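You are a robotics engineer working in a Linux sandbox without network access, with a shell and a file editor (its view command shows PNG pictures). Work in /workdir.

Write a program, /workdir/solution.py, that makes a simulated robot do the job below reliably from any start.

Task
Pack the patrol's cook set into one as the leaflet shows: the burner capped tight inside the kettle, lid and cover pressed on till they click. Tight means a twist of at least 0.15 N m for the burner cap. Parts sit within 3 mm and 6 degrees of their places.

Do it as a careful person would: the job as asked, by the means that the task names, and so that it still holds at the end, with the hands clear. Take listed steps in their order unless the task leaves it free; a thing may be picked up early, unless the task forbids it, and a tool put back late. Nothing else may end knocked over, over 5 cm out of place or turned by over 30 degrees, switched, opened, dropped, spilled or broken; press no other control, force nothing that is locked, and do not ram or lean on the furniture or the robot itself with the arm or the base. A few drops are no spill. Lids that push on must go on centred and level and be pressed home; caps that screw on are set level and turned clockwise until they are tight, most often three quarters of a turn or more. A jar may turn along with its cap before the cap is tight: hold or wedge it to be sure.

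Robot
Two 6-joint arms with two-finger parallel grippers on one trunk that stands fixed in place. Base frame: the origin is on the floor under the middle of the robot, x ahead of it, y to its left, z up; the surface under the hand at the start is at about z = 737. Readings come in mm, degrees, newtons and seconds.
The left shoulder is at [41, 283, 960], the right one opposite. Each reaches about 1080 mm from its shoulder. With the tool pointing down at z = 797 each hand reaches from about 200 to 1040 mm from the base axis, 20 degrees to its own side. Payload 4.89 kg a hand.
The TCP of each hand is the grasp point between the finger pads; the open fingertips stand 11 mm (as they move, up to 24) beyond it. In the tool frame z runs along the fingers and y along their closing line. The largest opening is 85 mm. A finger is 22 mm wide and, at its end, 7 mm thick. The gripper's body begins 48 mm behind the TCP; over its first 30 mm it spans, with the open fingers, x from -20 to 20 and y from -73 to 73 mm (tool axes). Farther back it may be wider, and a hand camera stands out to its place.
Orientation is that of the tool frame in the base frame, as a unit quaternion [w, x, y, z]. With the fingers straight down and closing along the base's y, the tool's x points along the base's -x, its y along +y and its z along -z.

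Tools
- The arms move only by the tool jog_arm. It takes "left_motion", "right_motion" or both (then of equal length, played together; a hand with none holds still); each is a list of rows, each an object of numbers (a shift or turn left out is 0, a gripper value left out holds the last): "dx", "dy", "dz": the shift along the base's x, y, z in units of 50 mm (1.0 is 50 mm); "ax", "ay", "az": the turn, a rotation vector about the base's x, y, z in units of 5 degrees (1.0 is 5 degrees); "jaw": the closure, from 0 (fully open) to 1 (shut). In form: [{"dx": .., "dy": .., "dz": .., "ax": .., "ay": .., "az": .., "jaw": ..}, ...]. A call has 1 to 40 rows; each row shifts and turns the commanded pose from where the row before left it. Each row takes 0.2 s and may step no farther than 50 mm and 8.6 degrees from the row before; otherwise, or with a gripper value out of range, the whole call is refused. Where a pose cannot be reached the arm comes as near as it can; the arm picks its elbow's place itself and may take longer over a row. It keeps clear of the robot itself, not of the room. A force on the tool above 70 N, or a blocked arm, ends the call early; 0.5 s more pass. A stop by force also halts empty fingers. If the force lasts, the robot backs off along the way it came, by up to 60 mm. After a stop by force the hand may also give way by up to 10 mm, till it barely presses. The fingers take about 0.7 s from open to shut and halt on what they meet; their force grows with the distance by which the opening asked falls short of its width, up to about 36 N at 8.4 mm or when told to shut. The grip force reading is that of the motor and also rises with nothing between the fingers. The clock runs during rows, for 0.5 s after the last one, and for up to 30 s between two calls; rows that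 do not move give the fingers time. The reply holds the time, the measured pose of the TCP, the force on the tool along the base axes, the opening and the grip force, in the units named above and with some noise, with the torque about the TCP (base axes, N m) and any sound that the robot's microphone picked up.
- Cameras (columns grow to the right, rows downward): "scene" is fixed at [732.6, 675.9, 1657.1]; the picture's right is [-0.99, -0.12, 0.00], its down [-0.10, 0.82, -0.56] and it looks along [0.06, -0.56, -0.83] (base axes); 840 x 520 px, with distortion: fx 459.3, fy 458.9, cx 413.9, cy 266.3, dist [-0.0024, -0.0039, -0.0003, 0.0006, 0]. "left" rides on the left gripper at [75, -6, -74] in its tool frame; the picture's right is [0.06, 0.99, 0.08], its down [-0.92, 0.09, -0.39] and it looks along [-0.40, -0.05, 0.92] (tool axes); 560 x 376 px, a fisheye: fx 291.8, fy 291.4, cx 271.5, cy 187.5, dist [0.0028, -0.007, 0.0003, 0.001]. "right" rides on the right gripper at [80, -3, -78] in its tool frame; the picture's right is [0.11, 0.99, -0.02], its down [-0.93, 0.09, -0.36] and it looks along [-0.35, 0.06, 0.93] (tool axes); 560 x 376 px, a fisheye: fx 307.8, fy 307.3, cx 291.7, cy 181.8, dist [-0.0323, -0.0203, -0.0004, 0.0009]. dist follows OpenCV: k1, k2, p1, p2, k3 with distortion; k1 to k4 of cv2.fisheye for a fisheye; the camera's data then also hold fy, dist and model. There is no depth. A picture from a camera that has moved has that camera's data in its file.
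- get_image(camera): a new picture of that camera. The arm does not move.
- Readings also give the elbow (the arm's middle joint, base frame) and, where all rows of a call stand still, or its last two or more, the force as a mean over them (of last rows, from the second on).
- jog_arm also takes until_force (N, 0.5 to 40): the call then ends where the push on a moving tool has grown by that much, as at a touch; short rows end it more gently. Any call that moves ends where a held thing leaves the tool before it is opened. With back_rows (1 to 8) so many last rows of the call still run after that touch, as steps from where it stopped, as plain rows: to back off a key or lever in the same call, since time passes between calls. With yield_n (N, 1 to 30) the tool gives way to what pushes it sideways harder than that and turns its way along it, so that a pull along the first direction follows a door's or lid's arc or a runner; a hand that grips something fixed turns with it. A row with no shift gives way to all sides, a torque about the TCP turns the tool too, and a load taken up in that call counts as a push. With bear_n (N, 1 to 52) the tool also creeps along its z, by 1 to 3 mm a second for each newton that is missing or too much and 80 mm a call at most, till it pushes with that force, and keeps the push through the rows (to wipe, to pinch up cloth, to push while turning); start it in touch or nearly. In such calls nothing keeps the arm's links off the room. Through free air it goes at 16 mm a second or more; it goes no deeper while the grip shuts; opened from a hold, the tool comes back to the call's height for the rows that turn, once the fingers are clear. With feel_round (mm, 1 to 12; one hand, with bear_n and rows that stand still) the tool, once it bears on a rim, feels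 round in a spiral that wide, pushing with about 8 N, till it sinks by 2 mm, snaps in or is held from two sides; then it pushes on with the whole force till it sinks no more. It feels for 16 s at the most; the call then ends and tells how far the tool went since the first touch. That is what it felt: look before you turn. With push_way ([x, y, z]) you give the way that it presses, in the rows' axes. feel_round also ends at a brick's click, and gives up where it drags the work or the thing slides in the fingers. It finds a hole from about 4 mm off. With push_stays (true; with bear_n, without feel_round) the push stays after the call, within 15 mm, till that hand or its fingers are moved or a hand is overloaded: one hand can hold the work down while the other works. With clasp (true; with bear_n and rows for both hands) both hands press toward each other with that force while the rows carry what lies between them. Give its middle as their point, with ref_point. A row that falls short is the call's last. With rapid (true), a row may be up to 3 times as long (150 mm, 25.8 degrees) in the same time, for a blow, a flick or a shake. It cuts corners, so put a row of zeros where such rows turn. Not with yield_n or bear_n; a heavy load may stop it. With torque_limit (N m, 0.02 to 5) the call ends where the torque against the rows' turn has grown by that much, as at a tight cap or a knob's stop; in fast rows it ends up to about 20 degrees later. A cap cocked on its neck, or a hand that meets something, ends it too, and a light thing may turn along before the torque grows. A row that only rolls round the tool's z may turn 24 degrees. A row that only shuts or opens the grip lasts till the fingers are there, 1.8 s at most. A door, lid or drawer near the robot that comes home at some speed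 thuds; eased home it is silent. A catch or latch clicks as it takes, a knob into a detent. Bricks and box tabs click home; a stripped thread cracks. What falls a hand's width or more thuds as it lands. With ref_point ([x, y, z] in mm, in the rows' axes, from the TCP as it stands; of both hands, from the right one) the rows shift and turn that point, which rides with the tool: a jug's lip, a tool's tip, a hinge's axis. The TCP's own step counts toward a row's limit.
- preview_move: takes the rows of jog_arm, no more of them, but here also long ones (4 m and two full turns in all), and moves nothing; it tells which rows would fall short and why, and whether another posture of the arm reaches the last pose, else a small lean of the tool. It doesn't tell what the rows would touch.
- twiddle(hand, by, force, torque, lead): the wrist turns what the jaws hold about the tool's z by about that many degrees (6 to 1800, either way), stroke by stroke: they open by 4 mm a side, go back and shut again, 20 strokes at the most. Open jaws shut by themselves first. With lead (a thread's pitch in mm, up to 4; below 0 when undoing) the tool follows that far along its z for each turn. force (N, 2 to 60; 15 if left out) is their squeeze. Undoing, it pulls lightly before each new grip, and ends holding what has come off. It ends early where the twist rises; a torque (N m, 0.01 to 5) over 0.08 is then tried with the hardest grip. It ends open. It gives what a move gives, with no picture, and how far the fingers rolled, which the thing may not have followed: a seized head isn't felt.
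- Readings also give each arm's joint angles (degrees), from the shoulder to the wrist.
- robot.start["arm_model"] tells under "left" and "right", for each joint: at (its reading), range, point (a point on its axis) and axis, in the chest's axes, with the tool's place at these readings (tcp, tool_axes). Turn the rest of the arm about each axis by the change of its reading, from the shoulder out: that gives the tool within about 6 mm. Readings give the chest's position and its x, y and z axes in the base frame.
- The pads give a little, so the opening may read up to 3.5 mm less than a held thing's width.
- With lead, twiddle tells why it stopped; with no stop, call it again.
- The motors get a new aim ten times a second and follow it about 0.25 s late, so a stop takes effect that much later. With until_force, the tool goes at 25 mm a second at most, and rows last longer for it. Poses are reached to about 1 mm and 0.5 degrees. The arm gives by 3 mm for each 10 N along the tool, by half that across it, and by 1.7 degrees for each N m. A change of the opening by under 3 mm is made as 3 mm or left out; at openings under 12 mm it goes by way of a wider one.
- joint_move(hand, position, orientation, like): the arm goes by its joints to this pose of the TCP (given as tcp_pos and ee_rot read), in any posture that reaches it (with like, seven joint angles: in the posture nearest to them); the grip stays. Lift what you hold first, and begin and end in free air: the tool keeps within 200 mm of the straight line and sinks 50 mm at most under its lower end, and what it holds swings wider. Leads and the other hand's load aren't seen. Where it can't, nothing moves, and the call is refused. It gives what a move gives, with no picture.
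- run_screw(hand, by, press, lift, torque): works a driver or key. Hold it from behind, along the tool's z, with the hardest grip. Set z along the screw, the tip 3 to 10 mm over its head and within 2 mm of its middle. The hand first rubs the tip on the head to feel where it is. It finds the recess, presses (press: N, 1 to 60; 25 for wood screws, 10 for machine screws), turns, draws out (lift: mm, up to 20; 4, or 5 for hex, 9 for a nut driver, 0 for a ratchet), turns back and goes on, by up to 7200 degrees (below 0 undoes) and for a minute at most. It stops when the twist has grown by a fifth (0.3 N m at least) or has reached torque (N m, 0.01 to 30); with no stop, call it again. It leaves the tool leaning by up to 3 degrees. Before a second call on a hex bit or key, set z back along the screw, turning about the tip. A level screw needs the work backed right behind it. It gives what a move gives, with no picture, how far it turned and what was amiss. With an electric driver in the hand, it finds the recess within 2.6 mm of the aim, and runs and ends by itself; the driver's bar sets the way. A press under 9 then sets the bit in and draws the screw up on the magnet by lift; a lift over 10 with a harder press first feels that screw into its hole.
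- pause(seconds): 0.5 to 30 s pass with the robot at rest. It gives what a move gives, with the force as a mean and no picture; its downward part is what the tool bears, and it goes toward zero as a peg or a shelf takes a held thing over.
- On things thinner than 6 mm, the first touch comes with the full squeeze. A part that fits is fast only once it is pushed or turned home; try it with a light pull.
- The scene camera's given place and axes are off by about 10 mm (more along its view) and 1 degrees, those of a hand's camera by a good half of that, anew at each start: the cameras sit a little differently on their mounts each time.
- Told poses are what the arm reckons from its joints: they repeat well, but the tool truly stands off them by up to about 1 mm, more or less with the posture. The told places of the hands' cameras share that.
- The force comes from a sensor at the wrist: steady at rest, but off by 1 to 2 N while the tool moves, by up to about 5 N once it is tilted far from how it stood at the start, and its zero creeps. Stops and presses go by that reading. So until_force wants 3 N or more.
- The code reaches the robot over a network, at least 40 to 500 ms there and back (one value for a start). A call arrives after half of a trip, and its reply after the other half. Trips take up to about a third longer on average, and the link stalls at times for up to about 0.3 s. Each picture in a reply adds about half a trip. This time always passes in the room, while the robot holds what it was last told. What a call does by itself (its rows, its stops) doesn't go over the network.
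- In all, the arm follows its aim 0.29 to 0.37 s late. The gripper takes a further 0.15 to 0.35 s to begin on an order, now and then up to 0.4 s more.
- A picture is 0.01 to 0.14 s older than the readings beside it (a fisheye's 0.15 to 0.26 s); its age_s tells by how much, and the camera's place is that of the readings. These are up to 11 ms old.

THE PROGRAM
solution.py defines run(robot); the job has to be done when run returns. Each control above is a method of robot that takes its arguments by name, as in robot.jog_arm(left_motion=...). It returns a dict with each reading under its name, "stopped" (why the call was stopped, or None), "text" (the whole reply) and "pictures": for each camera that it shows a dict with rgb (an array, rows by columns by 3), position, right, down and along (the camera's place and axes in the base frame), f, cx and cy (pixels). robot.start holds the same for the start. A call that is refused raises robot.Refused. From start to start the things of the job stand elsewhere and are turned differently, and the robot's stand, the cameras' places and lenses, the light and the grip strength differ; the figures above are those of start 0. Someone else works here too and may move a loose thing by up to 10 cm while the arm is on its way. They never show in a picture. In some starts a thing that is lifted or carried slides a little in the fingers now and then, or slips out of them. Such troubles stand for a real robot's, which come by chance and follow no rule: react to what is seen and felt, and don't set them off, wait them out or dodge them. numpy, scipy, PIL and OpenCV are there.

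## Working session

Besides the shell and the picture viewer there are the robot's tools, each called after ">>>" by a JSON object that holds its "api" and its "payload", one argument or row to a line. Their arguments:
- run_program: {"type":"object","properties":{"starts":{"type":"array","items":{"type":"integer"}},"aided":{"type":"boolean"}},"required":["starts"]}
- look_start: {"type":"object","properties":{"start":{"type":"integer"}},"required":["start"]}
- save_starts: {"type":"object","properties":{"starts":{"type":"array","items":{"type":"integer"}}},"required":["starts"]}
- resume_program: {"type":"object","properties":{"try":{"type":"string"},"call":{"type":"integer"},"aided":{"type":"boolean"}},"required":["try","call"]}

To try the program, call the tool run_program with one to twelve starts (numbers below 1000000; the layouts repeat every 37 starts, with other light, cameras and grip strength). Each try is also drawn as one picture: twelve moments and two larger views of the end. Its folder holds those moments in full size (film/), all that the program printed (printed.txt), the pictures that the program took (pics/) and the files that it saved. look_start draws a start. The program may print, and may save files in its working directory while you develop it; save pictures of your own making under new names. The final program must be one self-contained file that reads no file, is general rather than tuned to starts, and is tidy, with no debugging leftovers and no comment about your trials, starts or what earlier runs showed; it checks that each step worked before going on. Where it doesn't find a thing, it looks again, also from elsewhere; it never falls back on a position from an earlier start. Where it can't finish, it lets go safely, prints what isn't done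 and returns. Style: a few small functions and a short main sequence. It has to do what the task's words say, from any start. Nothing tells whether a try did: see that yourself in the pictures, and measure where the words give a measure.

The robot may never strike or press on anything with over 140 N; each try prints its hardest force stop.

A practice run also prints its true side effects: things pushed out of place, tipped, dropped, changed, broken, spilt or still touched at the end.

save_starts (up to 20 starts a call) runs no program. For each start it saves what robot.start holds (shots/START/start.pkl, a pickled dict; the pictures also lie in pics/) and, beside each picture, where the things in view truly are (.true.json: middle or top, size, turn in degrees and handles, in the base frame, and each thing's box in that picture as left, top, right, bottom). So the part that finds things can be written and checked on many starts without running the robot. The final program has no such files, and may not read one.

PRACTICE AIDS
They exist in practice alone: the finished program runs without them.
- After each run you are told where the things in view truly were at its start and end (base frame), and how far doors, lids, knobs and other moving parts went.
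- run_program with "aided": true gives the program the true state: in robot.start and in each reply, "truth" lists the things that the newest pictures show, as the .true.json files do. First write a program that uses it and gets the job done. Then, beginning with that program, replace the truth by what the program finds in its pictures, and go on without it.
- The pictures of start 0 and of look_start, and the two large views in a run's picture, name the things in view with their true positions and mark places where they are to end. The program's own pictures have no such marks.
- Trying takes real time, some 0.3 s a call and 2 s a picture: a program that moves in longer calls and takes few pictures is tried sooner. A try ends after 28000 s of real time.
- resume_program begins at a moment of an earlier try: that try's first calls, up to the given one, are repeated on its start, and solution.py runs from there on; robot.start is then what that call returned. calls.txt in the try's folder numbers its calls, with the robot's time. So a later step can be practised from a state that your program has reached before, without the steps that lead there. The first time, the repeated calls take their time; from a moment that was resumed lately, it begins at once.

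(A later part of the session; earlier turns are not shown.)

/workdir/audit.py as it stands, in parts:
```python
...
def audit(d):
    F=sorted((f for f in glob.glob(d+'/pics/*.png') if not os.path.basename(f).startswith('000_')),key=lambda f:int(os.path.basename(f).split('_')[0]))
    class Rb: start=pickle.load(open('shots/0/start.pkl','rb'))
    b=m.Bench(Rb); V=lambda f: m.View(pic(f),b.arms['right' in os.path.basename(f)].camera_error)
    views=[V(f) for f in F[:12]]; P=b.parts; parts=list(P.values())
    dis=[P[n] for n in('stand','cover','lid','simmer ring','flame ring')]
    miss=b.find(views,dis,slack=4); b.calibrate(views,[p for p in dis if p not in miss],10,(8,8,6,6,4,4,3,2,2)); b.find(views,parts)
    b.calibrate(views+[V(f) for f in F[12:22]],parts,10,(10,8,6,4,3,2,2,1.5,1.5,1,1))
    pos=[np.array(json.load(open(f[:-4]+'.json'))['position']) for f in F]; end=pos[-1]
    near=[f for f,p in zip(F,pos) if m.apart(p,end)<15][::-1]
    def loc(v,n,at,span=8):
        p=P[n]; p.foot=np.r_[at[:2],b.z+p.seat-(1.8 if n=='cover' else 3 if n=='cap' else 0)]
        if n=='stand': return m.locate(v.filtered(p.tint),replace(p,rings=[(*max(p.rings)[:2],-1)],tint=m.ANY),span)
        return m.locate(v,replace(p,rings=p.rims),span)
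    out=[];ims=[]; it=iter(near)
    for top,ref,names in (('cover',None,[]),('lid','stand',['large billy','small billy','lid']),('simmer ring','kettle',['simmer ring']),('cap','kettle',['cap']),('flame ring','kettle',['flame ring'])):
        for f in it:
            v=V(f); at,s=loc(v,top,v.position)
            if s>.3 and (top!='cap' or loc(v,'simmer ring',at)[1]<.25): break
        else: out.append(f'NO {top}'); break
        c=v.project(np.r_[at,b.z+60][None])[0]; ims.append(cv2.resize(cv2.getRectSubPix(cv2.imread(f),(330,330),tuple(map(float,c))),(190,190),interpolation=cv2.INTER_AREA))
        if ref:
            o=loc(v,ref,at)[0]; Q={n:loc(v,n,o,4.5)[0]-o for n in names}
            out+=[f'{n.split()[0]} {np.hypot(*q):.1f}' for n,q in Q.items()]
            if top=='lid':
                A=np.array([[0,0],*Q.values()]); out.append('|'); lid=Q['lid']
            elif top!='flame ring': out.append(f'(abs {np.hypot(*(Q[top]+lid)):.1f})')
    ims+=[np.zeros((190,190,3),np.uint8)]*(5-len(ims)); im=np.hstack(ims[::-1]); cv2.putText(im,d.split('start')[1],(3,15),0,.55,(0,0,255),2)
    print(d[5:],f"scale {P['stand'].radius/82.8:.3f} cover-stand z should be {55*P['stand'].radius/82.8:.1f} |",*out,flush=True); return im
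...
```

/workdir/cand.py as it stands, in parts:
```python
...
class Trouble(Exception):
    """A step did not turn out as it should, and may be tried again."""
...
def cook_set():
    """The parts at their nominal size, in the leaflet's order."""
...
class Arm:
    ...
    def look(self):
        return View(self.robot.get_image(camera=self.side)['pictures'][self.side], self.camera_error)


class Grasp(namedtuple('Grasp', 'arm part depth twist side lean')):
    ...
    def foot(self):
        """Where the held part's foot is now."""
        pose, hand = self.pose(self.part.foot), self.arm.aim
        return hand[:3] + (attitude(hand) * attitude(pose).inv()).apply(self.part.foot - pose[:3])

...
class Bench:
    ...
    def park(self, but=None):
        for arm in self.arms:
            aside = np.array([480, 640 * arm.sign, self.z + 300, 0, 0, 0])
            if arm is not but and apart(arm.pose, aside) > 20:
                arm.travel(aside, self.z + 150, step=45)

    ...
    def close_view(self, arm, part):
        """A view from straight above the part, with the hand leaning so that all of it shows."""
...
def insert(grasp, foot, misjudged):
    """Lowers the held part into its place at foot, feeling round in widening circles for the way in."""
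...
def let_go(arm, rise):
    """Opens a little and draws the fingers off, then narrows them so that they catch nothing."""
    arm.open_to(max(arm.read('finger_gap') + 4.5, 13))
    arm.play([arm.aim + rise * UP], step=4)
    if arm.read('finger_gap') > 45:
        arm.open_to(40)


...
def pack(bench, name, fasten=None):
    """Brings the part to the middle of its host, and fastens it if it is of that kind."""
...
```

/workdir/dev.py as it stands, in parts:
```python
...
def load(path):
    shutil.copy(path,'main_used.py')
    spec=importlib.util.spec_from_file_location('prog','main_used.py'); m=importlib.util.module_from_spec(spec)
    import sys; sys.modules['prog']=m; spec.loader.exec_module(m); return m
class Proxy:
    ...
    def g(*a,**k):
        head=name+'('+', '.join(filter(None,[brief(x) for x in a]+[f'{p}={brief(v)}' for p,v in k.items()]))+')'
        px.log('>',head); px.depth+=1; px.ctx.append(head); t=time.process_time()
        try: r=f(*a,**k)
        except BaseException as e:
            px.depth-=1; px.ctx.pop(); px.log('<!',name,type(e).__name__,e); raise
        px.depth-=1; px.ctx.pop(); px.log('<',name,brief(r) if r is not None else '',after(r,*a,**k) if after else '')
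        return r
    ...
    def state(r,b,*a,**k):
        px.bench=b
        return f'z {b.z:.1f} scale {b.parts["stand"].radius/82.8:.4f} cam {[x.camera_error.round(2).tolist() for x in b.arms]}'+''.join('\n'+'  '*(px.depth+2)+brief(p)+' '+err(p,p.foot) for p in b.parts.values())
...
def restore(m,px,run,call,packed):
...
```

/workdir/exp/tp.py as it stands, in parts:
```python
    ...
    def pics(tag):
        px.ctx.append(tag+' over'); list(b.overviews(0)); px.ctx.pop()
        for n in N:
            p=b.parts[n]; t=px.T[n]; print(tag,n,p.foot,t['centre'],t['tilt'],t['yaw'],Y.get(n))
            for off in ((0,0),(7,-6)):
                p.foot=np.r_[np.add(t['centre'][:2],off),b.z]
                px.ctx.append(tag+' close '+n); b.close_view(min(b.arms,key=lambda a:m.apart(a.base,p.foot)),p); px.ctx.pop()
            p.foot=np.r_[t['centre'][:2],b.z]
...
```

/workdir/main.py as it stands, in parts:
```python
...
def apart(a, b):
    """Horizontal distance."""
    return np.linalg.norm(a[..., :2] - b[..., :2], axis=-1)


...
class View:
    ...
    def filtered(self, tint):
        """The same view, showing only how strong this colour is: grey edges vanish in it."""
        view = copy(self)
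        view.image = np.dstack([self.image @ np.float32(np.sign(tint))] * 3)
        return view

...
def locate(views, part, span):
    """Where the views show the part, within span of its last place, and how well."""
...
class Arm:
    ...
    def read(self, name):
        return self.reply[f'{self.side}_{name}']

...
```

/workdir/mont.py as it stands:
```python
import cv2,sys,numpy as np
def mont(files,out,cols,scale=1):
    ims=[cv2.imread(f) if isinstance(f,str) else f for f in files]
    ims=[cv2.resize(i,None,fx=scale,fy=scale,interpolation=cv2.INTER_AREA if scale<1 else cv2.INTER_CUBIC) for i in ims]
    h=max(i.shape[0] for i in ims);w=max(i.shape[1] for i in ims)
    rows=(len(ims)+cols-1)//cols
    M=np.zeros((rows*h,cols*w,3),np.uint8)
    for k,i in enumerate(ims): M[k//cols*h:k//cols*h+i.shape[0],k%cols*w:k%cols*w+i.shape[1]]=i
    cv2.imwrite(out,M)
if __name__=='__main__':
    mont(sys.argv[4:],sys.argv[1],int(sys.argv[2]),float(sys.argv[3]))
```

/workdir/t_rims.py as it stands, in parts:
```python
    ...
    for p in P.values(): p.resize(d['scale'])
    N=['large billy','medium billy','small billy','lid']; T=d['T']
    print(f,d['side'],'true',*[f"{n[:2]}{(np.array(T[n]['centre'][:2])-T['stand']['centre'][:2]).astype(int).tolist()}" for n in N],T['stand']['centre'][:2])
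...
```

```bash
cd /workdir && cat exp/cp.py; cat exp/cfg.json; echo; echo -----; cat exp/sl.py; echo ----; cat t_ink.py; cat ds.py
```

```text
import sys,json
sys.path.insert(0,'/workdir')
import dev, numpy as np
C=json.load(open('/workdir/exp/cfg.json'))
N=['large billy','medium billy','small billy','kettle','burner','flame ring','simmer ring']
def body(m,px):
    real=m.Bench.measure; push=m.push_in; lines=[]
    def measure(b,views,parts):
        real(b,views,parts)
        if len(views)>1:
            T=px.T; s=np.array(T['stand']['centre'][:2]); o=lambda n:(np.array(T[n]['centre'][:2])-s).astype(int)
            lines.append(' '.join([f'#{px.n}',str(parts[0].foot[:2].round(1)),*[f'{p.name[:2]}{(p.foot-parts[0].foot)[:2].round(1).tolist()}' for p in parts[1:]],'| true',*[f'{n[:2]}{o(n).tolist()}' for n in N if n in T and abs(o(n)).max()<20]]).replace(', ',','))
            px.log('CP',lines[-1])
    def push_in(b,arm,p,leave):
        push(b,arm,p,leave); px.log('CP   push',arm.side,p.name,f'leave {leave:.1f} yaw {arm.aim[3]:.0f}')
    m.Bench.measure=measure; m.push_in=push_in
    if C.get('run'):
        b=dev.restore(m,px,C['run'],C['call'],10)
        if C.get('offsets'):
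            for n,o in C['offsets'].items(): b.note(b.parts[n],b.stack[0].foot[:2]+o)
        m.centre_pots(b); b.park(); print(*lines,sep='\n')
    else: m.run(px); print(len(lines),'looks;',lines[-1])
def run(robot): dev.run(robot,'/workdir/cand.py',body=body)
{}

-----
import sys,json
sys.path.insert(0,'/workdir')
import dev, numpy as np
C=json.load(open('/workdir/exp/cfg.json'))
def body(m,px):
    real=m.Grasp.seen_slide; todo={k:list(v) for k,v in C['slides'].items()}
    def slid(g):
        r=real(g)
        if sys._getframe(1).f_code.co_name=='transfer' and not any('relocate' in c for c in px.ctx) and todo.get(g.part.name):
            s=todo[g.part.name].pop(0); m.print('STAGED',g.part.name,s)
            a=g.arm; a.open_to(max(g.part.width+8,13)); a.move(a.aim+np.r_[s*m.unit(a.aim[3]),0,0,0,0]); a.open_to(0)
        return r
    m.Grasp.seen_slide=slid
    m.run(px)
def run(robot): dev.run(robot,'/workdir/cand.py',body=body)
----
import glob,json,numpy as np,cand as m
from dataclasses import replace
from ds import load,pic
out=[]
for d in sorted(glob.glob('runs/06[28]_*')+glob.glob('runs/056_*')+glob.glob('runs/02[4-9]_*')):
    try: L=load(d)
    except Exception: continue
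    for l in L:
        if l['ctx'] and l['ctx'][0].startswith('pack(burner') and l['ctx'][-1].startswith('close_view') and '<kettle' in l['ctx'][-1]:
            c=l['cal']; p=m.cook_set()[5]; p.resize(c['scale']); p.foot=np.r_[c['feet']['kettle'][:2],c['z']+p.seat+5]
            out.append(round(float(m.locate([m.View(pic(l),np.array(c['err']))],p,30)[1]),2)); break
print('empty kettle scores',len(out),sorted(out)[-12:])
import json,glob,os,numpy as np,cv2
def load(run):
    L=json.load(open(f'{run}/log.json'))
    files=sorted(f for f in glob.glob(f'{run}/pics/*.png') if not os.path.basename(f).startswith('000_'))
    assert len(files)==len(L),(len(files),len(L))
    for l,f in zip(L,files): l['file']=f
    return L
def pic(l):
    f=l['file'] if isinstance(l,dict) else l
    d=json.load(open(f[:-4]+'.json')); d['rgb']=cv2.imread(f)[:,:,::-1].copy(); return d
def load2(run):
    L=json.load(open(f'{run}/log.json'))
    files=sorted((f for f in glob.glob(f'{run}/pics/*.png') if not os.path.basename(f).startswith('000_')),key=lambda f:int(os.path.basename(f).split('_')[0]))[-len(L):]
    for l,f in zip(L,files): l['file']=f; assert l['side'] in f
    return L
```

```bash
cd /workdir && cat dev.py; cat t_top.py | head -40; ls exp
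```

```text
"""Development harness: runs a program file with logging."""
import importlib.util, json, time, traceback, functools, inspect, shutil
import numpy as np
np.set_printoptions(precision=2,suppress=True,linewidth=200)
FULL={'cooker stand':'stand','camp kettle':'kettle','spirit burner':'burner','burner cap':'cap','camp kettle lid':'lid','cooker cover':'cover','cook set leaflet':'leaflet'}
def load(path):
    shutil.copy(path,'main_used.py')
    spec=importlib.util.spec_from_file_location('prog','main_used.py'); m=importlib.util.module_from_spec(spec)
    import sys; sys.modules['prog']=m; spec.loader.exec_module(m); return m
class Proxy:
    def __init__(s,robot):
        s.r=robot; s.start=robot.start; s.Refused=robot.Refused; s.n=0; s.t=robot.start.get('time',0); s.T={}; s.depth=0; s.pics=[]; s.moves=[]
        s.f=open('trace.txt','w',buffering=1); s.take(robot.start); s.last=robot.start; s.ctx=[]
    def take(s,g):
        seen={FULL.get(t['name'],t['name']):t for t in g.get('truth') or []}; s.T.update(seen); return seen
    def log(s,*a): print('  '*s.depth+' '.join(str(x) for x in a),file=s.f)
    def jog_arm(s,**k):
        s.n+=1; side='left' if 'left_motion' in k else 'right'; rows=k[side+'_motion']
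        g=s.r.jog_arm(**k); s.t=g['time']; s.last=g
        s.moves.append(dict(call=s.n,side=side,rows=[[r.get(a,0) for a in('dx','dy','dz','ax','ay','az')] for r in rows],tcp=g[side+'_tcp_pos'],rot=g[side+'_ee_rot'],gap=g[side+'_finger_gap'],stopped=g['stopped']))
        tot=np.sum([[r.get(a,0) for a in('dx','dy','dz','ax','ay','az')] for r in rows],0)*[50,50,50,5,5,5]
        jaw=[round(85*(1-r['jaw']),1) for r in rows if 'jaw' in r]
        s.log(f'#{s.n} {s.t:.1f}s',side[0].upper()+('R' if len([1 for a in k if 'motion' in a])>1 else ''),len(rows),tot.round(1).tolist(),jaw or '',{a:b for a,b in k.items() if 'motion' not in a} or '','->',g[side+'_tcp_pos'],'F',g[side+'_ft_force'],'Tz',g[side+'_torque'][2],'gap',g[side+'_finger_gap'],('STOP '+g['stopped'][:90]) if g['stopped'] else '',('HEARD '+str(g.get('heard'))) if g.get('heard') else '')
        return g
    def get_image(s,camera):
        s.n+=1; g=s.r.get_image(camera=camera); seen=s.take(g)
        s.pics.append(dict(call=s.n,side=camera,ctx=list(s.ctx),truth=dict(s.T),seen=list(seen),tcp=s.last.get(camera+'_tcp_pos'),rot=s.last.get(camera+'_ee_rot'),gap=s.last.get(camera+'_finger_gap'),cal=s.bench and dict(z=s.bench.z,scale=s.bench.parts['stand'].radius/82.8,err=s.bench.arms[camera=='right'].camera_error.tolist(),feet={n:p.foot.tolist() for n,p in s.bench.parts.items()})))
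        s.log(f'#{s.n} picture {len(s.pics)}',camera); return g
    def __getattr__(s,name):
        f=getattr(s.r,name)
        def call(**k):
            s.n+=1; g=f(**k); s.log(f'#{s.n}',name,k,g.get('stopped'),g.get('heard')); return g
        return call
def brief(x):
    n=type(x).__name__
    if n=='Part': return f'<{x.name} {np.round(x.foot,1).tolist()}>'
    if n=='Arm': return x.side
    if n in('Bench','View','function'): return ''
    if n in('Grasp','Pivot'): return 'Grasp('+','.join(brief(v) for v in x)+')'
    if isinstance(x,np.ndarray): return str(x.round(2).tolist()) if x.size<10 and x.dtype!=object else f'arr{x.shape}'
    if isinstance(x,(float,np.floating)): return f'{x:.2f}'
    if isinstance(x,(list,tuple)): return '['+','.join(filter(None,(v.name if type(v).__name__=='Part' else brief(v) for v in x)))+']'
    return str(x)
def trace(px,owner,name,after=None):
    if not hasattr(owner,name): return
    f=getattr(owner,name)
    @functools.wraps(f)
    def g(*a,**k):
        head=name+'('+', '.join(filter(None,[brief(x) for x in a]+[f'{p}={brief(v)}' for p,v in k.items()]))+')'
        px.log('>',head); px.depth+=1; px.ctx.append(head); t=time.process_time()
        try: r=f(*a,**k)
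        except BaseException as e:
            px.depth-=1; px.ctx.pop(); px.log('<!',name,type(e).__name__,e); raise
        px.depth-=1; px.ctx.pop(); px.log('<',name,brief(r) if r is not None else '',after(r,*a,**k) if after else '')
        return r
    setattr(owner,name,g)
def attach(robot,path='/workdir/main.py'):
    m=load(path); px=Proxy(robot); px.bench=None
    def err(part,xy):
        t=px.T.get(part.name); return '' if t is None else f'ERR {np.round(xy[:2]-np.array(t["centre"][:2]),1).tolist()} tilt {t["tilt"]} z {t["foot_top_z"]}'
    def state(r,b,*a,**k):
        px.bench=b
        return f'z {b.z:.1f} scale {b.parts["stand"].radius/82.8:.4f} cam {[x.camera_error.round(2).tolist() for x in b.arms]}'+''.join('\n'+'  '*(px.depth+2)+brief(p)+' '+err(p,p.foot) for p in b.parts.values())
    def stack(r,b,part,*a,**k):
        s0=px.T.get('stand')
        out='STACK '+' '.join(f'{p.name.split()[0]}{np.round(p.foot[:2]-b.stack[0].foot[:2],1).tolist()}' for p in b.stack[1:])
        if s0: out+='\n'+'  '*px.depth+'  TRUE  '+' '.join(f'{p.name.split()[0]}{(np.array(px.T[p.name]["centre"][:2])-s0["centre"][:2]).tolist()}' for p in b.stack[1:] if p.name in px.T)
        return out
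    trace(px,m,'locate',lambda r,v,part,*a,**k: err(part,r[0]))
    for n in('calibrate','look_round'): trace(px,m.Bench,n,state)
    for n in('find','touch_table','survey','confirm','close_view','check_way','park'): trace(px,m.Bench,n) if n!='park' else None
    trace(px,m.Bench,'outline_areas',lambda r,b,*a: np.savez('area.npz',*b.areas) or '')
    trace(px,m.Grasp,'seen_slide',lambda r,g,*a,**k: (lambda t: f'true {t["centre"]} tilt {t["tilt"]} z {t["foot_top_z"]}' if t else '')(px.T.get(g.part.name)))
    trace(px,m,'pack',stack); trace(px,m,'centre',stack)
    skip={'locate','pack','centre','row_between','run','unit','apart','grid_between','attitude','angles','outline','fingertip','ring_kernel','match','fit','cook_set','clearance','route','mean_edges','match_lying'}
    for n,f in list(vars(m).items()):
        if inspect.isfunction(f) and f.__module__=='prog' and n not in skip: trace(px,m,n)
    for k,f in getattr(m,'FASTENERS',{}).items(): m.FASTENERS[k]=getattr(m,f.__name__)
    m.print=lambda *a: (px.log('PRINT',*a),print(f'{px.t:.0f}s #{px.n}',*a))
    return m,px
def run(robot,path='/workdir/main.py',body=None):
    m,px=attach(robot,path); t=time.process_time()
    try: (body or (lambda m,px: m.run(px)))(m,px)
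    except BaseException:
        px.log(traceback.format_exc()); print(traceback.format_exc()[-900:])
    json.dump(px.pics,open('log.json','w')); json.dump(px.moves,open('moves.json','w'))
    print(f'END calls {px.n} pictures {len(px.pics)} time {px.t:.0f} cpu {time.process_time()-t:.0f}')
def restore(m,px,run,call,packed):
    L=json.load(open(f'/workdir/runs/{run}/log.json')); L=[l for l in L if l['call']<=call and l['cal']]
    px.start=dict(px.start); px.start['pictures']={k:px.r.get_image(camera=k)['pictures'][k] for k in('left','right')}
    px.T={**L[-1]['truth'],**px.T}
    b=m.Bench(px); c=L[-1]['cal']; b.z=c['z']; b.areas=list(np.load(f'/workdir/runs/{run}/area.npz').values()); px.bench=b
    for n,p in b.parts.items(): p.resize(c['scale']); p.foot=np.array(c['feet'][n])
    for a in b.arms: a.camera_error[:]=[l for l in L if l['side']==a.side][-1]['cal']['err']
    b.working=b.arms[L[-1]['side']=='right']; b.stack=list(b.parts.values())[:packed]
    return b
def show(m,px,b,names):
    b.confirm(b.working,b.stack[0],*[b.parts[n] for n in names]); s=b.stack[0].foot[:2]; T=px.T
    print('seen',' '.join(f'{n[:2]}{(b.parts[n].foot[:2]-s).round(1)}' for n in names),'| true',' '.join(f"{p.name[:2]}{(np.array(T[p.name]['centre'][:2])-T['stand']['centre'][:2]).astype(int)}" for p in b.stack[1:] if p.name in T),"stand",s.round(1))
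def rebuild(m,px,run,packed,at):
    import glob,os
    from ds import pic
    F=sorted((f for f in glob.glob(f'/workdir/runs/{run}/pics/*.png') if not os.path.basename(f).startswith('000_')),key=lambda f:int(os.path.basename(f).split('_')[0]))
    px.start=dict(px.start); px.start['pictures']={k:px.r.get_image(camera=k)['pictures'][k] for k in('left','right')}
    b=m.Bench(px); V=lambda f: m.View(pic(f),b.arms['right' in os.path.basename(f)].camera_error)
    views=[V(f) for f in F[:12]]; P=b.parts; parts=list(P.values()); dis=[P[n] for n in('stand','cover','lid','simmer ring','flame ring')]
    b.find(views,dis,slack=4); b.calibrate(views,dis,10,(8,8,6,6,4,4,3,2,2)); b.find(views,parts); b.outline_areas(views)
    keep={p:p.foot.copy() for p in parts}
    for p in parts[:packed]: p.foot=np.r_[at,b.z+p.seat]
    for a in b.arms:
        if a.pose[2]<b.z+140: a.move(a.aim+m.UP*(b.z+140-a.pose[2]))
    b.z=np.mean([b.touch_table(a) for a in b.arms])
    for p in parts: p.foot=keep[p]
    b.calibrate(views+[V(f) for f in F[12:22]],parts,.01,(10,8,6,4,3,2,2,1.5,1.5,1,1))
    for p in parts[:packed]: p.foot=np.r_[at,b.z+p.seat]
    b.stack=parts[:packed]; px.bench=b
    return b
import sys,numpy as np,cv2,cand as m
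from ds import load,pic
from mont import mont
ims=[]
for r in sys.argv[1:]:
    for l in load('runs/'+r) if False else __import__('ds').load2('runs/'+r):
        if l['ctx'] and ' close ' in l['ctx'][0]:
            n=l['ctx'][0].split(' close ')[1]; v=m.View(pic(l),np.array(l['cal']['err'])); c=v.project(np.array([l['truth'][n]['centre']]))[0]
            ims.append(cv2.getRectSubPix(cv2.imread(l['file']),(120,120),tuple(map(float,c))))
mont(ims[::2],'v/m.png',12,1.3)
__pycache__
a1.py
area_113.npz
area_114.npz
area_115.npz
area_116.npz
area_117.npz
area_118.npz
area_119.npz
area_120.npz
area_121.npz
area_122.npz
area_123.npz
area_124.npz
area_125.npz
area_126.npz
area_127.npz
area_128.npz
area_129.npz
area_130.npz
area_131.npz
area_132.npz
area_133.npz
area_134.npz
area_135.npz
area_136.npz
area_137.npz
area_138.npz
area_139.npz
area_140.npz
area_141.npz
area_142.npz
area_143.npz
area_144.npz
area_145.npz
area_146.npz
area_147.npz
area_149.npz
bk.py
cand_10a.py
cand_10b.py
cfg.json
cp.py
e1.py
e2.py
e3.py
e4.py
e5.py
e6.py
far.py
harness.py
hc.py
lib.py
main_v1.py
main_v10.py
main_v2.py
main_v3.py
main_v4.py
main_v5.py
main_v6.py
main_v7.py
main_v8.py
main_v9.py
nl.py
nv.py
peek.py
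r167.py
rv.py
sl.py
sq.py
sq2.py
sq3.py
st.py
tp.py
views_217.pkl
which.json
```

```bash
cd /workdir && python - <<'E'
import re
s=open('audit.py').read()
s=s.replace("m.locate(v.filtered(p.tint),","m.locate([w.filtered(p.tint) for w in v],").replace("    def loc(v,n,at,span=8):\n","    def loc(v,n,at,span=8):\n        v=v if isinstance(v,list) else [v]\n")
s=s.replace("""            o=loc(v,ref,at)[0];""","""            if top=='lid':
                R=[g for g,p in zip(F,pos) if 60<m.apart(p,end)<100 and abs(p[2]-b.z-206)<12][-4:]; v=[V(g) for g in R]; at=loc(v,'lid',at)[0]
            o=loc(v,ref,at)[0];""").replace("['large billy','small billy','lid']","['large billy','medium billy','small billy','lid']")
open('audit.py','w').write(s)
E
time python audit.py 070
```

```text
070_start229 scale 0.998 cover-stand z should be 54.9 | large 0.2 medium 0.4 small 0.8 lid 0.8 | simmer 0.7 (abs 1.5) cap 1.0 (abs 1.6) flame 0.7
070_start230 scale 0.980 cover-stand z should be 53.9 | large 0.8 medium 0.8 small 0.3 lid 0.9 | simmer 0.2 (abs 1.1) cap 1.2 (abs 2.0) flame 1.5
070_start231 scale 0.963 cover-stand z should be 53.0 | large 0.5 medium 0.3 small 0.2 lid 1.0 | simmer 0.8 (abs 1.8) cap 1.1 (abs 2.1) flame 0.5
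070_start232 scale 0.979 cover-stand z should be 53.9 | large 0.2 medium 0.4 small 0.6 lid 0.5 | simmer 0.8 (abs 1.3) cap 1.3 (abs 1.7) flame 1.4
070_start233 scale 0.965 cover-stand z should be 53.1 | large 0.5 medium 0.3 small 0.5 lid 0.3 | simmer 0.7 (abs 0.7) cap 1.4 (abs 1.5) flame 1.2
070_start234 scale 1.030 cover-stand z should be 56.7 | large 0.7 medium 0.4 small 0.3 lid 0.0 | simmer 0.8 (abs 0.7) cap 1.0 (abs 1.0) flame 0.8
070_start235 scale 0.984 cover-stand z should be 54.1 | large 1.1 medium 0.2 small 0.8 lid 0.9 | simmer 1.7 (abs 1.1) cap 1.6 (abs 1.5) flame 0.7
070_start236 scale 1.038 cover-stand z should be 57.1 | large 0.8 medium 0.7 small 0.3 lid 0.8 | simmer 1.1 (abs 1.8) cap 1.0 (abs 1.6) flame 1.2
070_start237 scale 1.017 cover-stand z should be 56.0 | large 0.3 medium 0.3 small 0.5 lid 1.1 | simmer 0.9 (abs 1.9) cap 0.7 (abs 1.8) flame 0.7
070_start238 scale 1.036 cover-stand z should be 57.0 | large 0.1 medium 0.1 small 0.8 lid 0.8 | simmer 0.1 (abs 0.8) cap 0.6 (abs 0.9) flame 0.5
070_start239 scale 1.010 cover-stand z should be 55.6 | NO cover
070_start240 scale 0.979 cover-stand z should be 53.9 | large 0.8 medium 0.7 small 0.1 lid 0.3 | simmer 0.5 (abs 0.8) cap 1.3 (abs 1.4) flame 1.2
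real	6m47.501s
user	7m13.153s
sys	0m15.775s
```

```bash
cd /workdir && cat exp/bk.py; for s in 220 221 222 224 225 228; do echo $s $(grep -m1 -o "scale [0-9.]*" <(tac runs/068_start$s/trace.txt)); cat runs/068_start$s/printed.txt | cut -c1-100; awk '/^> pack\((burner|flame ring|cap|simmer ring|lid)/{print $0; f=1} f&&/> transfer/{g=1} g&&/#[0-9]+/{print $1,$2,$3; f=0;g=0}' runs/068_start$s/trace.txt | tr '\n' ' '; echo; done
```

```text
import sys,json
sys.path.insert(0,'/workdir')
import dev, numpy as np
def body(m,px):
    b=dev.restore(m,px,'068_start226',299,5); p=b.parts['burner']; b.working.open_to(0)
    print('found',m.found_in_kettle(b,p)); p.foot=np.r_[b.parts['kettle'].foot[:2],b.z+p.seat]
    m.pack(b,'burner'); print(px.T['burner'],px.T['kettle']); m.pack(b,'flame ring'); print(px.T['flame ring']); b.park()
def run(robot): dev.run(robot,'/workdir/cand.py',body=body)
220 scale 0.9783
6 looks; #481 [697.  160.6] la[-0.1,-0.1] me[0.3,-0.5] sm[0.4,-0.5] li[0.5,-0.5] | true la[0,0] me[0
END calls 522 pictures 150 time 1080 cpu 48
> pack(burner) #263 612.9s L > pack(flame ring) #283 647.1s L > pack(cap) #307 683.1s L > pack(simmer ring) #387 843.5s R > pack(lid) #429 915.0s L 
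221 scale 0.9653
6 looks; #542 [ 704.6 -154.5] la[-0.1,-0.0] me[0.5,0.5] sm[0.1,-0.1] li[-0.8,-0.5] | true la[0,0] me
END calls 616 pictures 161 time 1248 cpu 48
> pack(burner) #236 525.7s L > pack(flame ring) #258 564.2s L > pack(cap) #291 634.3s R > pack(simmer ring) #394 841.2s L > pack(lid) #456 949.8s L 
222 scale 1.0131
582s #270 flame ring: the cover was not where it had been; trying again
6 looks; #463 [756.4 -21.2] la[0.6,-0.6] me[0.5,0.5] sm[0.9,-0.1] li[0.2,1.0] | true la[0,-1] me[0,0
END calls 532 pictures 158 time 1124 cpu 60
> pack(burner) #225 508.6s L > pack(flame ring) #281 617.3s L > pack(cap) #301 654.1s R > pack(simmer ring) #368 806.2s L > pack(lid) #409 873.5s L 
224 scale 0.9785
5 looks; #486 [ 697. -140.] la[-0.1,-0.5] me[0.2,-0.3] sm[0.3,-0.5] li[0.7,-0.2] | true la[0,0] me[0
END calls 534 pictures 144 time 1128 cpu 47
> pack(burner) #203 461.6s R > pack(flame ring) #226 505.1s L > pack(cap) #273 584.5s L > pack(simmer ring) #389 835.9s R > pack(lid) #422 893.0s L 
225 scale 1.0047
169s #59 stand: it has moved; trying again
221s #90 stand: the stand was not where it had been; trying again
572s #229 kettle: the fingers met something; trying again
6 looks; #481 [750.4  18.7] la[0.2,0.4] me[0.8,-0.1] sm[-0.0,-0.6] li[1.3,0.1] | true la[0,0] me[1,0
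END calls 523 pictures 160 time 1182 cpu 71
> pack(burner) #266 643.2s L > pack(flame ring) #290 684.3s L > pack(cap) #325 744.8s R > pack(simmer ring) #396 922.1s L > pack(lid) #429 985.6s L 
228 scale 0.9679
165s #59 stand: it has moved; trying again
216s #90 stand: the stand was not where it had been; trying again
6 looks; #512 [796.2  17.2] la[0.8,-0.0] me[0.9,-0.2] sm[0.9,-0.4] li[1.0,-0.1] | true la[1,0] me[1,
END calls 551 pictures 158 time 1194 cpu 70
> pack(burner) #279 649.3s L > pack(flame ring) #303 693.1s L > pack(cap) #327 734.4s L > pack(simmer ring) #421 938.7s L > pack(lid) #462 1008.3s L 
```

```bash
cd /workdir && awk '/^> pack\(burner/{f=1} /^> pack\(cap/{f=0} f' runs/068_start224/trace.txt | cut -c1-210 | head -120
```

```text
> pack(burner)
  > persist(<burner [648.0, -255.6, 736.9]>)
    > sits_home(<burner [648.0, -255.6, 736.9]>)
    < sits_home False 
    > choose_grasp([left,right], <burner [648.0, -255.6, 736.9]>, 6.85, 0)
    < choose_grasp Grasp(right,<burner [648.0, -255.6, 736.9]>,6.85,40,-1,0) 
    > check_way(right, [647.98, -255.56, 736.95], [697.04, -139.53, 752.02])
      #197 452.4s R 11 [-123.7, -77.5, 209.0, 1.1, -9.9, -12.6] [85.0]  -> [639.8, -197.4, 1082.6] F [-0.4, 1.1, 0.1] Tz -0.01 gap 85.3  
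      #198 picture 72 right
      > locate([], <burner [648.0, -255.6, 736.9]>, 8)
      < locate [[647.85, -255.62],0.43] ERR [-0.2, -0.6] tilt 0 z [736.0, 760.0]
      > locate([], <simmer ring [559.6, -230.0, 736.9]>, 8)
      < locate [[559.3, -230.2],0.80] ERR [0.3, -0.2] tilt 0 z [736.0, 749.0]
      > locate([], <cover [782.8, 38.4, 736.9]>, 8)
      < locate [[782.41, 38.44],0.53] ERR [0.4, -0.6] tilt 0 z [736.0, 809.0]
    < check_way  
    > confirm(right, <kettle [697.0, -139.5, 752.0]>)
      > close_view(right, <kettle [697.0, -139.5, 752.0]>)
        #199 455.6s R 11 [123.9, 77.8, -209.1, -1.0, 9.9, 12.9] [85.0]  -> [763.6, -120.1, 873.3] F [-0.6, 1.0, 0.5] Tz 0.03 gap 85.3  
        #200 picture 73 right
      < close_view  
      > locate([], <kettle [697.0, -139.5, 752.0]>, 8)
      < locate [[697.24, -139.66],0.77] ERR [0.2, -0.7] tilt 0 z [751.0, 809.0]
    < confirm  
    > confirm(right, <burner [648.0, -255.6, 736.9]>)
      > close_view(right, <burner [648.0, -255.6, 736.9]>)
        #201 458.1s R 8 [-32.3, -126.6, -23.6, 1.4, -9.9, -9.6] [85.0]  -> [731.0, -246.4, 849.6] F [0.1, 0.9, 0.5] Tz -0.01 gap 85.3  
        #202 picture 74 right
      < close_view  
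      > locate([], <burner [648.0, -255.6, 736.9]>, 8)
      < locate [[647.99, -255.36],0.49] ERR [-0.0, -0.4] tilt 0 z [736.0, 760.0]
    < confirm  
    > transfer(Grasp(right,<burner [648.0, -255.4, 736.9]>,6.85,40,-1,0), [697.24, -139.66, 755.78])
      > grip(Grasp(right,<burner [648.0, -255.4, 736.9]>,6.85,40,-1,0))
        #203 461.6s R 11 [-83.2, -8.9, -59.3, 0.1, -0.0, 39.9] [53.1]  -> [647.8, -255.6, 790.1] F [-0.5, 0.6, 0.1] Tz 0.0 gap 53.0  
        #204 picture 75 right
        > locate([], <burner [648.0, -255.4, 736.9]>, 12)
        < locate [[648.35, -255.48],0.51] ERR [0.4, -0.5] tilt 0 z [736.0, 760.0]
        #205 463.7s R 6 [0.1, 0.1, -13.8, -0.1, 0.0, -0.1]  {'until_force': 3.5} -> [648.1, -255.6, 776.5] F [-0.6, 0.6, 0.7] Tz -0.01 gap 53.0  
        #206 465.8s R 4 [0, 0, 0, 0, 0, 0] [0.0]  -> [648.2, -255.6, 776.9] F [-0.4, 1.0, 1.1] Tz 0.0 gap 39.1  
      < grip  
      > seen_slide(Grasp(right,<burner [648.0, -255.4, 736.9]>,6.85,40,-1,0))
        #207 picture 76 right
      < seen_slide [-0.07, -0.62, 1.92, 1.4, -1.99] true [648.0, -255.0, 748.0] tilt 0 z [736.0, 760.0]
      > carry(Grasp(right,<burner [648.0, -255.4, 736.9]>,6.85,40,-1,0), [697.24, -139.66, 755.78])
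        #208 470.2s R 17 [49.2, 115.8, 37.8, -0.1, 0.0, 9.6]   -> [697.0, -140.2, 814.3] F [-0.5, 0.0, 0.5] Tz 0.05 gap 39.1  
      < carry  
      > insert(Grasp(right,<burner [648.0, -255.4, 736.9]>,6.85,40,-1,0), [697.24, -139.66, 755.78], [-0.07, -0.62, 1.92, 1.4, -1.99])
        > seen_slide(Grasp(right,<burner [648.0, -255.4, 736.9]>,6.85,40,-1,0))
          #209 picture 77 right
        < seen_slide [-0.16, -0.58, 1.45, 1.04, -1.28] true [697.0, -140.0, 786.0] tilt 0 z [773.0, 798.0]
        > setting_pose(Grasp(right,<burner [648.0, -255.4, 736.9]>,6.85,40,-1,0), [697.24, -139.66, 755.78], [-0.07, -0.62, 1.92, 1.4, -1.99])
          > seen_slide(Grasp(right,<burner [648.0, -255.4, 736.9]>,6.85,40,-1,0))
            #210 picture 78 right
          < seen_slide [-0.14, -0.56, 1.48, 1.16, -1.41] true [697.0, -140.0, 786.0] tilt 0 z [773.0, 798.0]
        < setting_pose [697.24, -139.66, 795.28, 52.73, 0.0, 0.0] 
        > goes_in(Grasp(right,<burner [648.0, -255.4, 736.9]>,6.85,40,-1,0), [697.24, -139.66, 795.28, 52.73, 0.0, 0.0])
          #211 471.9s R 3 [0.1, 0.3, 0.0, 0.1, 0.0, 0.1]   -> [696.8, -139.4, 814.3] F [-0.6, -0.3, 0.0] Tz 0.04 gap 39.1  
          #212 473.2s R 3 [0.2, -0.1, -0.0, 0.0, 0.0, 0.1]   -> [696.8, -139.4, 814.2] F [-0.4, 0.0, 0.0] Tz 0.02 gap 39.1  
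          #213 474.5s R 3 [0.2, -0.1, 0.0, 0.0, 0.0, -0.1]   -> [696.8, -139.4, 814.2] F [-0.7, -0.1, 0.1] Tz 0.02 gap 39.1  
          #214 475.8s R 3 [0.2, -0.1, 0.0, 0.0, 0.0, -0.1]   -> [698.0, -139.9, 814.0] F [-0.1, 0.6, 0.4] Tz 0.01 gap 39.1  
          #215 477.2s R 3 [-0.4, 0.1, 0.1, 0.0, 0.0, 0.1]   -> [697.3, -140.3, 814.1] F [0.2, 0.9, 0.4] Tz -0.01 gap 39.1  
          #216 480.3s R 14 [-0.0, 0.3, -23.9, 0.0, 0.0, 0.1]  {'until_force': 3.5} -> [697.7, -138.8, 795.7] F [-0.6, 0.6, 1.9] Tz 0.02 gap 39.1 STOP stopped in row 13 (right hand): the force on the tool change
        < goes_in True 
      < insert  
      > let_go(right, 9.85)
        #217 482.2s R 4 [0, 0, 0, 0, 0, 0] [43.6]  -> [697.7, -138.8, 795.7] F [-0.3, 0.4, 0.8] Tz 0.01 gap 43.9  
        #218 484.0s R 5 [0.0, 0.0, 9.8, 0.0, 0.0, 0.0]   -> [697.5, -138.9, 805.4] F [-0.6, 0.5, -0.8] Tz 0.0 gap 43.9  
      < let_go  
    < transfer  
    > confirm(right, <burner [697.2, -139.7, 755.8]>)
      > close_view(right, <burner [697.2, -139.7, 755.8]>)
        #219 486.7s R 10 [80.3, 22.2, 44.2, 0.0, 0.0, -40.2] [85.0]  -> [777.4, -117.0, 849.8] F [-0.1, 0.3, -0.1] Tz -0.01 gap 85.3  
        #220 picture 79 right
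      < close_view  
      > locate([], <burner [697.2, -139.7, 755.8]>, 8)
      < locate [[697.8, -138.8],0.54] ERR [-0.2, 0.2] tilt 0 z [755.0, 779.0]
    < confirm  
  < persist  
< pack  STACK large[-0.2, -0.5] medium[0.4, 0.9] small[0.3, 0.3] kettle[0.2, 0.2] burner[0.7, 1.0]
  TRUE  large[0.0, 0.0] medium[1.0, 1.0] small[0.0, 1.0] kettle[0.0, 1.0] burner[1.0, 1.0]
> pack(flame ring)
  > persist(<flame ring [1001.8, 138.2, 736.9]>)
    > sits_home(<flame ring [1001.8, 138.2, 736.9]>)
    < sits_home False 
    > choose_grasp([left,right], <flame ring [1001.8, 138.2, 736.9]>, 6.36, 0)
    < choose_grasp Grasp(left,<flame ring [1001.8, 138.2, 736.9]>,12.72,130,-1,26) 
    > set_aside(<flame ring [1001.8, 138.2, 736.9]>, 0)
      > relocate(<flame ring [1001.8, 138.2, 736.9]>, 0)
        > free_spot(<flame ring [1001.8, 138.2, 736.9]>, left, [697.8, -138.8, 755.78])
        < free_spot [877.5, 175.0, 736.95] 
        > free_spot(<flame ring [1001.8, 138.2, 736.9]>, right, [697.8, -138.8, 755.78])
        < free_spot [847.5, -95.0, 736.95] 
        > choose_grasp([left,right], <flame ring [1001.8, 138.2, 736.9]>, 12.72, 0)
        < choose_grasp Grasp(left,<flame ring [1001.8, 138.2, 736.9]>,12.72,130,-1,26) 
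        > free_spot(<flame ring [1001.8, 138.2, 736.9]>, left, [697.8, -138.8, 755.78])
        < free_spot [877.5, 175.0, 736.95] 
        > check_way(left, [1001.85, 138.18, 736.95], [877.5, 175.0, 736.95])
          #221 491.3s R 18 [-297.7, -523.2, 187.2, 0.0, -0.1, -12.6]   -> [479.1, -640.6, 1036.8] F [-0.4, 1.2, 0.4] Tz -0.01 gap 85.3  
          #222 495.4s L 17 [160.4, -483.0, 45.3, -0.1, -0.1, 0.1] [85.0]  -> [639.3, 155.4, 1081.6] F [-0.4, 0.5, -0.4] Tz -0.02 gap 85.3  
          #223 picture 80 left
          > locate([], <flame ring [1001.8, 138.2, 736.9]>, 8)
          < locate [[1001.85, 137.97],0.78] ERR [-0.1, -1.0] tilt 0 z [736.0, 753.0]
          > locate([], <lid [732.5, 225.7, 736.9]>, 8)
          < locate [[732.15, 225.49],0.80] ERR [-0.8, -0.5] tilt 0 z [736.0, 758.0]
          > locate([], <cover [782.8, 38.4, 736.9]>, 8)
          < locate [[782.89, 37.76],0.55] ERR [0.9, -1.2] tilt 0 z [736.0, 809.0]
        < check_way  
        > confirm(left, <flame ring [1001.8, 138.2, 736.9]>)
          > close_view(left, <flame ring [1001.8, 138.2, 736.9]>)
            #224 501.2s L 24 [298.7, 13.9, -235.3, -2.0, 0.5, 151.2] [85.0]  -> [936.9, 169.7, 845.8] F [-1.0, 0.4, -0.2] Tz -0.01 gap 85.3  
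            #225 picture 81 left
          < close_view  
          > locate([], <flame ring [1001.8, 138.2, 736.9]>, 8)
          < locate [[1002.23, 138.94],0.78] ERR [0.2, -0.1] tilt 0 z [736.0, 753.0]
        < confirm  
        > transfer(Grasp(left,<flame ring [1002.2, 138.9, 736.9]>,12.72,130,-1,26), [877.5, 175.0, 736.95])
          > grip(Grasp(left,<flame ring [1002.2, 138.9, 736.9]>,12.72,130,-1,26))
            #226 505.1s L 12 [62.2, -26.9, -59.8, -15.9, -16.6, -29.9] [43.5]  -> [999.6, 142.9, 786.1] F [-0.9, -0.2, -0.5] Tz 0.03 gap 43.5  
            #227 picture 82 left
```

```bash
cd /workdir && cat > exp/dr.py <<'E'
import sys,json
sys.path.insert(0,'/workdir')
import dev, numpy as np
def take():
    Q=json.load(open('/workdir/exp/queue.json')); C=Q.pop(0); json.dump(Q,open('/workdir/exp/queue.json','w')); return C
def body(m,px):
    C=take(); print(C); names=[p.name for p in m.cook_set()]; k=names.index(C['part'])
    b=dev.restore(m,px,C['run'],C['call'],k); real=m.carry; p=b.parts[C['part']]; state={'n':0}
    def tell(tag):
        t=px.T[p.name]; kk=px.T['kettle']; print(tag,'seen' if p.name in px.pics[-1]['seen'] else 'UNSEEN',np.subtract(t['centre'][:2],kk['centre'][:2]),'tilt',t['tilt'],'z',np.round(np.subtract(t['foot_top_z'],b.z)),'kettle',kk['centre'],kk['tilt'],f'#{px.n}')
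    def carry(bench,g,foot,margin=15):
        if state['n'] or foot[2]<=b.z+1: return real(bench,g,foot,margin)
        state['n']=1; a=g.arm; jog=px.jog_arm
        def staged(**kw):
            rows=kw[a.side+'_motion']; at=a.aim[:2]+np.cumsum([[r.get('dx',0)*50,r.get('dy',0)*50] for r in rows],0)
            i=int(np.argmin(abs(m.apart(at,foot)-C['d']))); rows[i]['jaw']=1-(g.part.width+8)/85; kw[a.side+'_motion']=rows[:i+C.get('on',2)]+[{'dx':0}]*4
            print('opened at',m.apart(at,foot)[i].round()); return jog(**kw)
        px.jog_arm=staged
        try: real(bench,g,foot+np.r_[C.get('aside',[0,0]),0],margin)
        except m.Trouble: pass
        del px.jog_arm; a.aim=a.pose
        if C.get('only'):
            b.close_view(a,b.parts['kettle']); tell('fell'); raise SystemExit
        a.look(); tell('fell'); raise m.Trouble('staged')
    m.carry=carry
    try: m.pack(b,p.name,m.screw_tight if p.name=='cap' and C.get('screw') else None)
    except SystemExit: return
    except (m.Trouble,m.Hopeless) as e: print('FAILED',e); m.let_go(b.working,22)
    b.close_view(b.working,b.parts['kettle']); tell('end'); b.park()
def run(robot): dev.run(robot,'/workdir/cand.py',body=body)
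E
cp exp/dr.py solution.py
for s in 220 228; do awk '/^> pack\((burner|flame ring|cap|simmer ring|lid)/{print $0; f=1} f&&/#[0-9]+/{print $1,$2,$3; f=0}' runs/068_start$s/trace.txt | tr '\n' ' '; echo; done
python - <<'E'
import json
Q=[dict(run='068_start224',call=196,part='burner',d=d,on=on,aside=a,only=1) for d,on,a in [(80,2,[0,0]),(60,2,[0,0]),(40,2,[0,0]),(20,2,[0,0]),(60,1,[0,0]),(40,1,[0,0]),(20,1,[0,0]),(50,1,[0,-9])]]
json.dump(Q,open('/workdir/exp/queue.json','w'))
E
```

```text
> pack(burner) #257 602.5s L > pack(flame ring) #277 638.0s L > pack(cap) #301 674.2s L > pack(simmer ring) #380 829.4s L > pack(lid) #422 901.9s R 
> pack(burner) #273 639.0s L > pack(flame ring) #297 683.6s L > pack(cap) #321 723.9s L > pack(simmer ring) #415 929.4s L > pack(lid) #456 997.0s L 
```

>>> {"api": "resume_program", "payload": {
  "try": "068_start224",
  "call": 196,
  "aided": true
}}

```text
start 224: the program ran to its end; ended at 474 s after 16 calls; force stops 0; side effects: none; picture: runs/071_start224/film.png
truly, at the start (base frame, mm): cooker stand middle [780.0, -187.0, 759.0], turned -113.0 degrees; large billy middle [749.0, -401.0, 761.0], turned -92.0 degrees; medium billy middle [573.0, -368.0, 763.0], turned 66.0 degrees; small billy middle [612.0, 16.0, 765.0], turned -91.0 degrees; camp kettle middle [661.0, -565.0, 765.0], turned -12.0 degrees; spirit burner middle [648.0, -255.0, 748.0], turned 151.0 degrees; flame ring middle [1002.0, 139.0, 744.0], turned -132.0 degrees; simmer ring middle [559.0, -230.0, 743.0], turned 158.0 degrees; burner cap middle [610.0, 175.0, 746.0], turned -37.0 degrees; camp kettle lid middle [733.0, 226.0, 747.0], turned -100.0 degrees; cooker cover middle [782.0, 39.0, 772.0], turned -88.0 degrees
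truly, at the end (base frame, mm): cooker stand middle [697.0, -140.0, 759.0], turned -107.0 degrees; large billy middle [697.0, -140.0, 765.0], turned -70.0 degrees; medium billy middle [698.0, -139.0, 771.0], turned 88.0 degrees; small billy middle [697.0, -139.0, 776.0], turned -98.0 degrees; camp kettle middle [697.0, -139.0, 780.0], turned 27.0 degrees; spirit burner middle [666.0, -387.0, 748.0], turned 11.0 degrees; flame ring middle [1002.0, 139.0, 744.0], turned -132.0 degrees; simmer ring middle [559.0, -230.0, 743.0], turned 158.0 degrees; burner cap middle [610.0, 175.0, 746.0], turned -37.0 degrees; camp kettle lid middle [733.0, 226.0, 747.0], turned -100.0 degrees; cooker cover middle [782.0, 39.0, 772.0], turned -88.0 degrees; cook set leaflet middle [1052.0, -261.0, 878.0], turned -113.0 degrees
{'run': '068_start224', 'call': 196, 'part': 'burner', 'd': 80, 'on': 2, 'aside': [0, 0], 'only': 1}
opened at 72.0
fell seen [ -31. -248.] tilt 0 z [-1. 23.] kettle [697.0, -139.0, 780.0] 0 #14
END calls 14 pictures 6 time 473 cpu 0
```

>>> {"api": "resume_program", "payload": {
  "try": "068_start224",
  "call": 196,
  "aided": true
}}

```text
start 224: the program ran to its end; ended at 483 s after 23 calls; force stops 0; side effects: none; picture: runs/072_start224/film.png
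truly, at the start (base frame, mm): cooker stand middle [780.0, -187.0, 759.0], turned -113.0 degrees; large billy middle [749.0, -401.0, 761.0], turned -92.0 degrees; medium billy middle [573.0, -368.0, 763.0], turned 66.0 degrees; small billy middle [612.0, 16.0, 765.0], turned -91.0 degrees; camp kettle middle [661.0, -565.0, 765.0], turned -12.0 degrees; spirit burner middle [648.0, -255.0, 748.0], turned 151.0 degrees; flame ring middle [1002.0, 139.0, 744.0], turned -132.0 degrees; simmer ring middle [559.0, -230.0, 743.0], turned 158.0 degrees; burner cap middle [610.0, 175.0, 746.0], turned -37.0 degrees; camp kettle lid middle [733.0, 226.0, 747.0], turned -100.0 degrees; cooker cover middle [782.0, 39.0, 772.0], turned -88.0 degrees
truly, at the end (base frame, mm): cooker stand middle [697.0, -140.0, 759.0], turned -107.0 degrees; large billy middle [697.0, -140.0, 765.0], turned -70.0 degrees; medium billy middle [698.0, -139.0, 771.0], turned 88.0 degrees; small billy middle [697.0, -139.0, 776.0], turned -98.0 degrees; camp kettle middle [697.0, -139.0, 780.0], turned 27.0 degrees; spirit burner middle [578.0, -374.0, 748.0], turned 148.0 degrees; flame ring middle [1002.0, 139.0, 744.0], turned -132.0 degrees; simmer ring middle [559.0, -230.0, 743.0], turned 158.0 degrees; burner cap middle [610.0, 175.0, 746.0], turned -37.0 degrees; camp kettle lid middle [733.0, 226.0, 747.0], turned -100.0 degrees; cooker cover middle [782.0, 39.0, 772.0], turned -88.0 degrees; cook set leaflet middle [1052.0, -261.0, 878.0], turned -113.0 degrees
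{'run': '068_start224', 'call': 196, 'part': 'burner', 'd': 60, 'on': 2, 'aside': [0, 0], 'only': 1}
opened at 54.0
fell seen [-119. -235.] tilt 0 z [-1. 23.] kettle [697.0, -139.0, 780.0] 0 #21
END calls 21 pictures 6 time 483 cpu 0
```

>>> {"api": "resume_program", "payload": {
  "try": "068_start224",
  "call": 196,
  "aided": true
}}

```text
start 224: the program ran to its end; ended at 478 s after 19 calls; force stops 0; side effects: none; picture: runs/073_start224/film.png
truly, at the start (base frame, mm): cooker stand middle [780.0, -187.0, 759.0], turned -113.0 degrees; large billy middle [749.0, -401.0, 761.0], turned -92.0 degrees; medium billy middle [573.0, -368.0, 763.0], turned 66.0 degrees; small billy middle [612.0, 16.0, 765.0], turned -91.0 degrees; camp kettle middle [661.0, -565.0, 765.0], turned -12.0 degrees; spirit burner middle [648.0, -255.0, 748.0], turned 151.0 degrees; flame ring middle [1002.0, 139.0, 744.0], turned -132.0 degrees; simmer ring middle [559.0, -230.0, 743.0], turned 158.0 degrees; burner cap middle [610.0, 175.0, 746.0], turned -37.0 degrees; camp kettle lid middle [733.0, 226.0, 747.0], turned -100.0 degrees; cooker cover middle [782.0, 39.0, 772.0], turned -88.0 degrees
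truly, at the end (base frame, mm): cooker stand middle [697.0, -140.0, 759.0], turned -107.0 degrees; large billy middle [697.0, -140.0, 765.0], turned -70.0 degrees; medium billy middle [698.0, -139.0, 771.0], turned 88.0 degrees; small billy middle [697.0, -139.0, 776.0], turned -98.0 degrees; camp kettle middle [697.0, -139.0, 780.0], turned 26.0 degrees; spirit burner middle [705.0, -109.0, 770.0], turned 154.0 degrees; flame ring middle [1002.0, 139.0, 744.0], turned -132.0 degrees; simmer ring middle [559.0, -230.0, 743.0], turned 158.0 degrees; burner cap middle [610.0, 175.0, 746.0], turned -37.0 degrees; camp kettle lid middle [733.0, 226.0, 747.0], turned -100.0 degrees; cooker cover middle [782.0, 39.0, 772.0], turned -88.0 degrees; cook set leaflet middle [1052.0, -261.0, 878.0], turned -113.0 degrees
{'run': '068_start224', 'call': 196, 'part': 'burner', 'd': 40, 'on': 2, 'aside': [0, 0], 'only': 1}
opened at 36.0
fell seen [ 8. 30.] tilt 172 z [16. 49.] kettle [697.0, -139.0, 780.0] 0 #17
END calls 17 pictures 6 time 478 cpu 0
```

>>> {"api": "resume_program", "payload": {
  "try": "068_start224",
  "call": 196,
  "aided": true
}}

```text
start 224: the program ran to its end; ended at 481 s after 21 calls; force stops 0; side effects: none; picture: runs/074_start224/film.png
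truly, at the start (base frame, mm): cooker stand middle [780.0, -187.0, 759.0], turned -113.0 degrees; large billy middle [749.0, -401.0, 761.0], turned -92.0 degrees; medium billy middle [573.0, -368.0, 763.0], turned 66.0 degrees; small billy middle [612.0, 16.0, 765.0], turned -91.0 degrees; camp kettle middle [661.0, -565.0, 765.0], turned -12.0 degrees; spirit burner middle [648.0, -255.0, 748.0], turned 151.0 degrees; flame ring middle [1002.0, 139.0, 744.0], turned -132.0 degrees; simmer ring middle [559.0, -230.0, 743.0], turned 158.0 degrees; burner cap middle [610.0, 175.0, 746.0], turned -37.0 degrees; camp kettle lid middle [733.0, 226.0, 747.0], turned -100.0 degrees; cooker cover middle [782.0, 39.0, 772.0], turned -88.0 degrees
truly, at the end (base frame, mm): cooker stand middle [697.0, -140.0, 759.0], turned -107.0 degrees; large billy middle [697.0, -140.0, 765.0], turned -70.0 degrees; medium billy middle [698.0, -139.0, 771.0], turned 88.0 degrees; small billy middle [697.0, -139.0, 776.0], turned -98.0 degrees; camp kettle middle [697.0, -139.0, 780.0], turned 27.0 degrees; spirit burner middle [698.0, -137.0, 767.0], turned 156.0 degrees; flame ring middle [1002.0, 139.0, 744.0], turned -132.0 degrees; simmer ring middle [559.0, -230.0, 743.0], turned 158.0 degrees; burner cap middle [610.0, 175.0, 746.0], turned -37.0 degrees; camp kettle lid middle [733.0, 226.0, 747.0], turned -100.0 degrees; cooker cover middle [782.0, 39.0, 772.0], turned -88.0 degrees; cook set leaflet middle [1052.0, -261.0, 878.0], turned -113.0 degrees
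{'run': '068_start224', 'call': 196, 'part': 'burner', 'd': 20, 'on': 2, 'aside': [0, 0], 'only': 1}
opened at 18.0
fell seen [1. 2.] tilt 0 z [18. 42.] kettle [697.0, -139.0, 780.0] 0 #19
END calls 19 pictures 6 time 481 cpu 0
```

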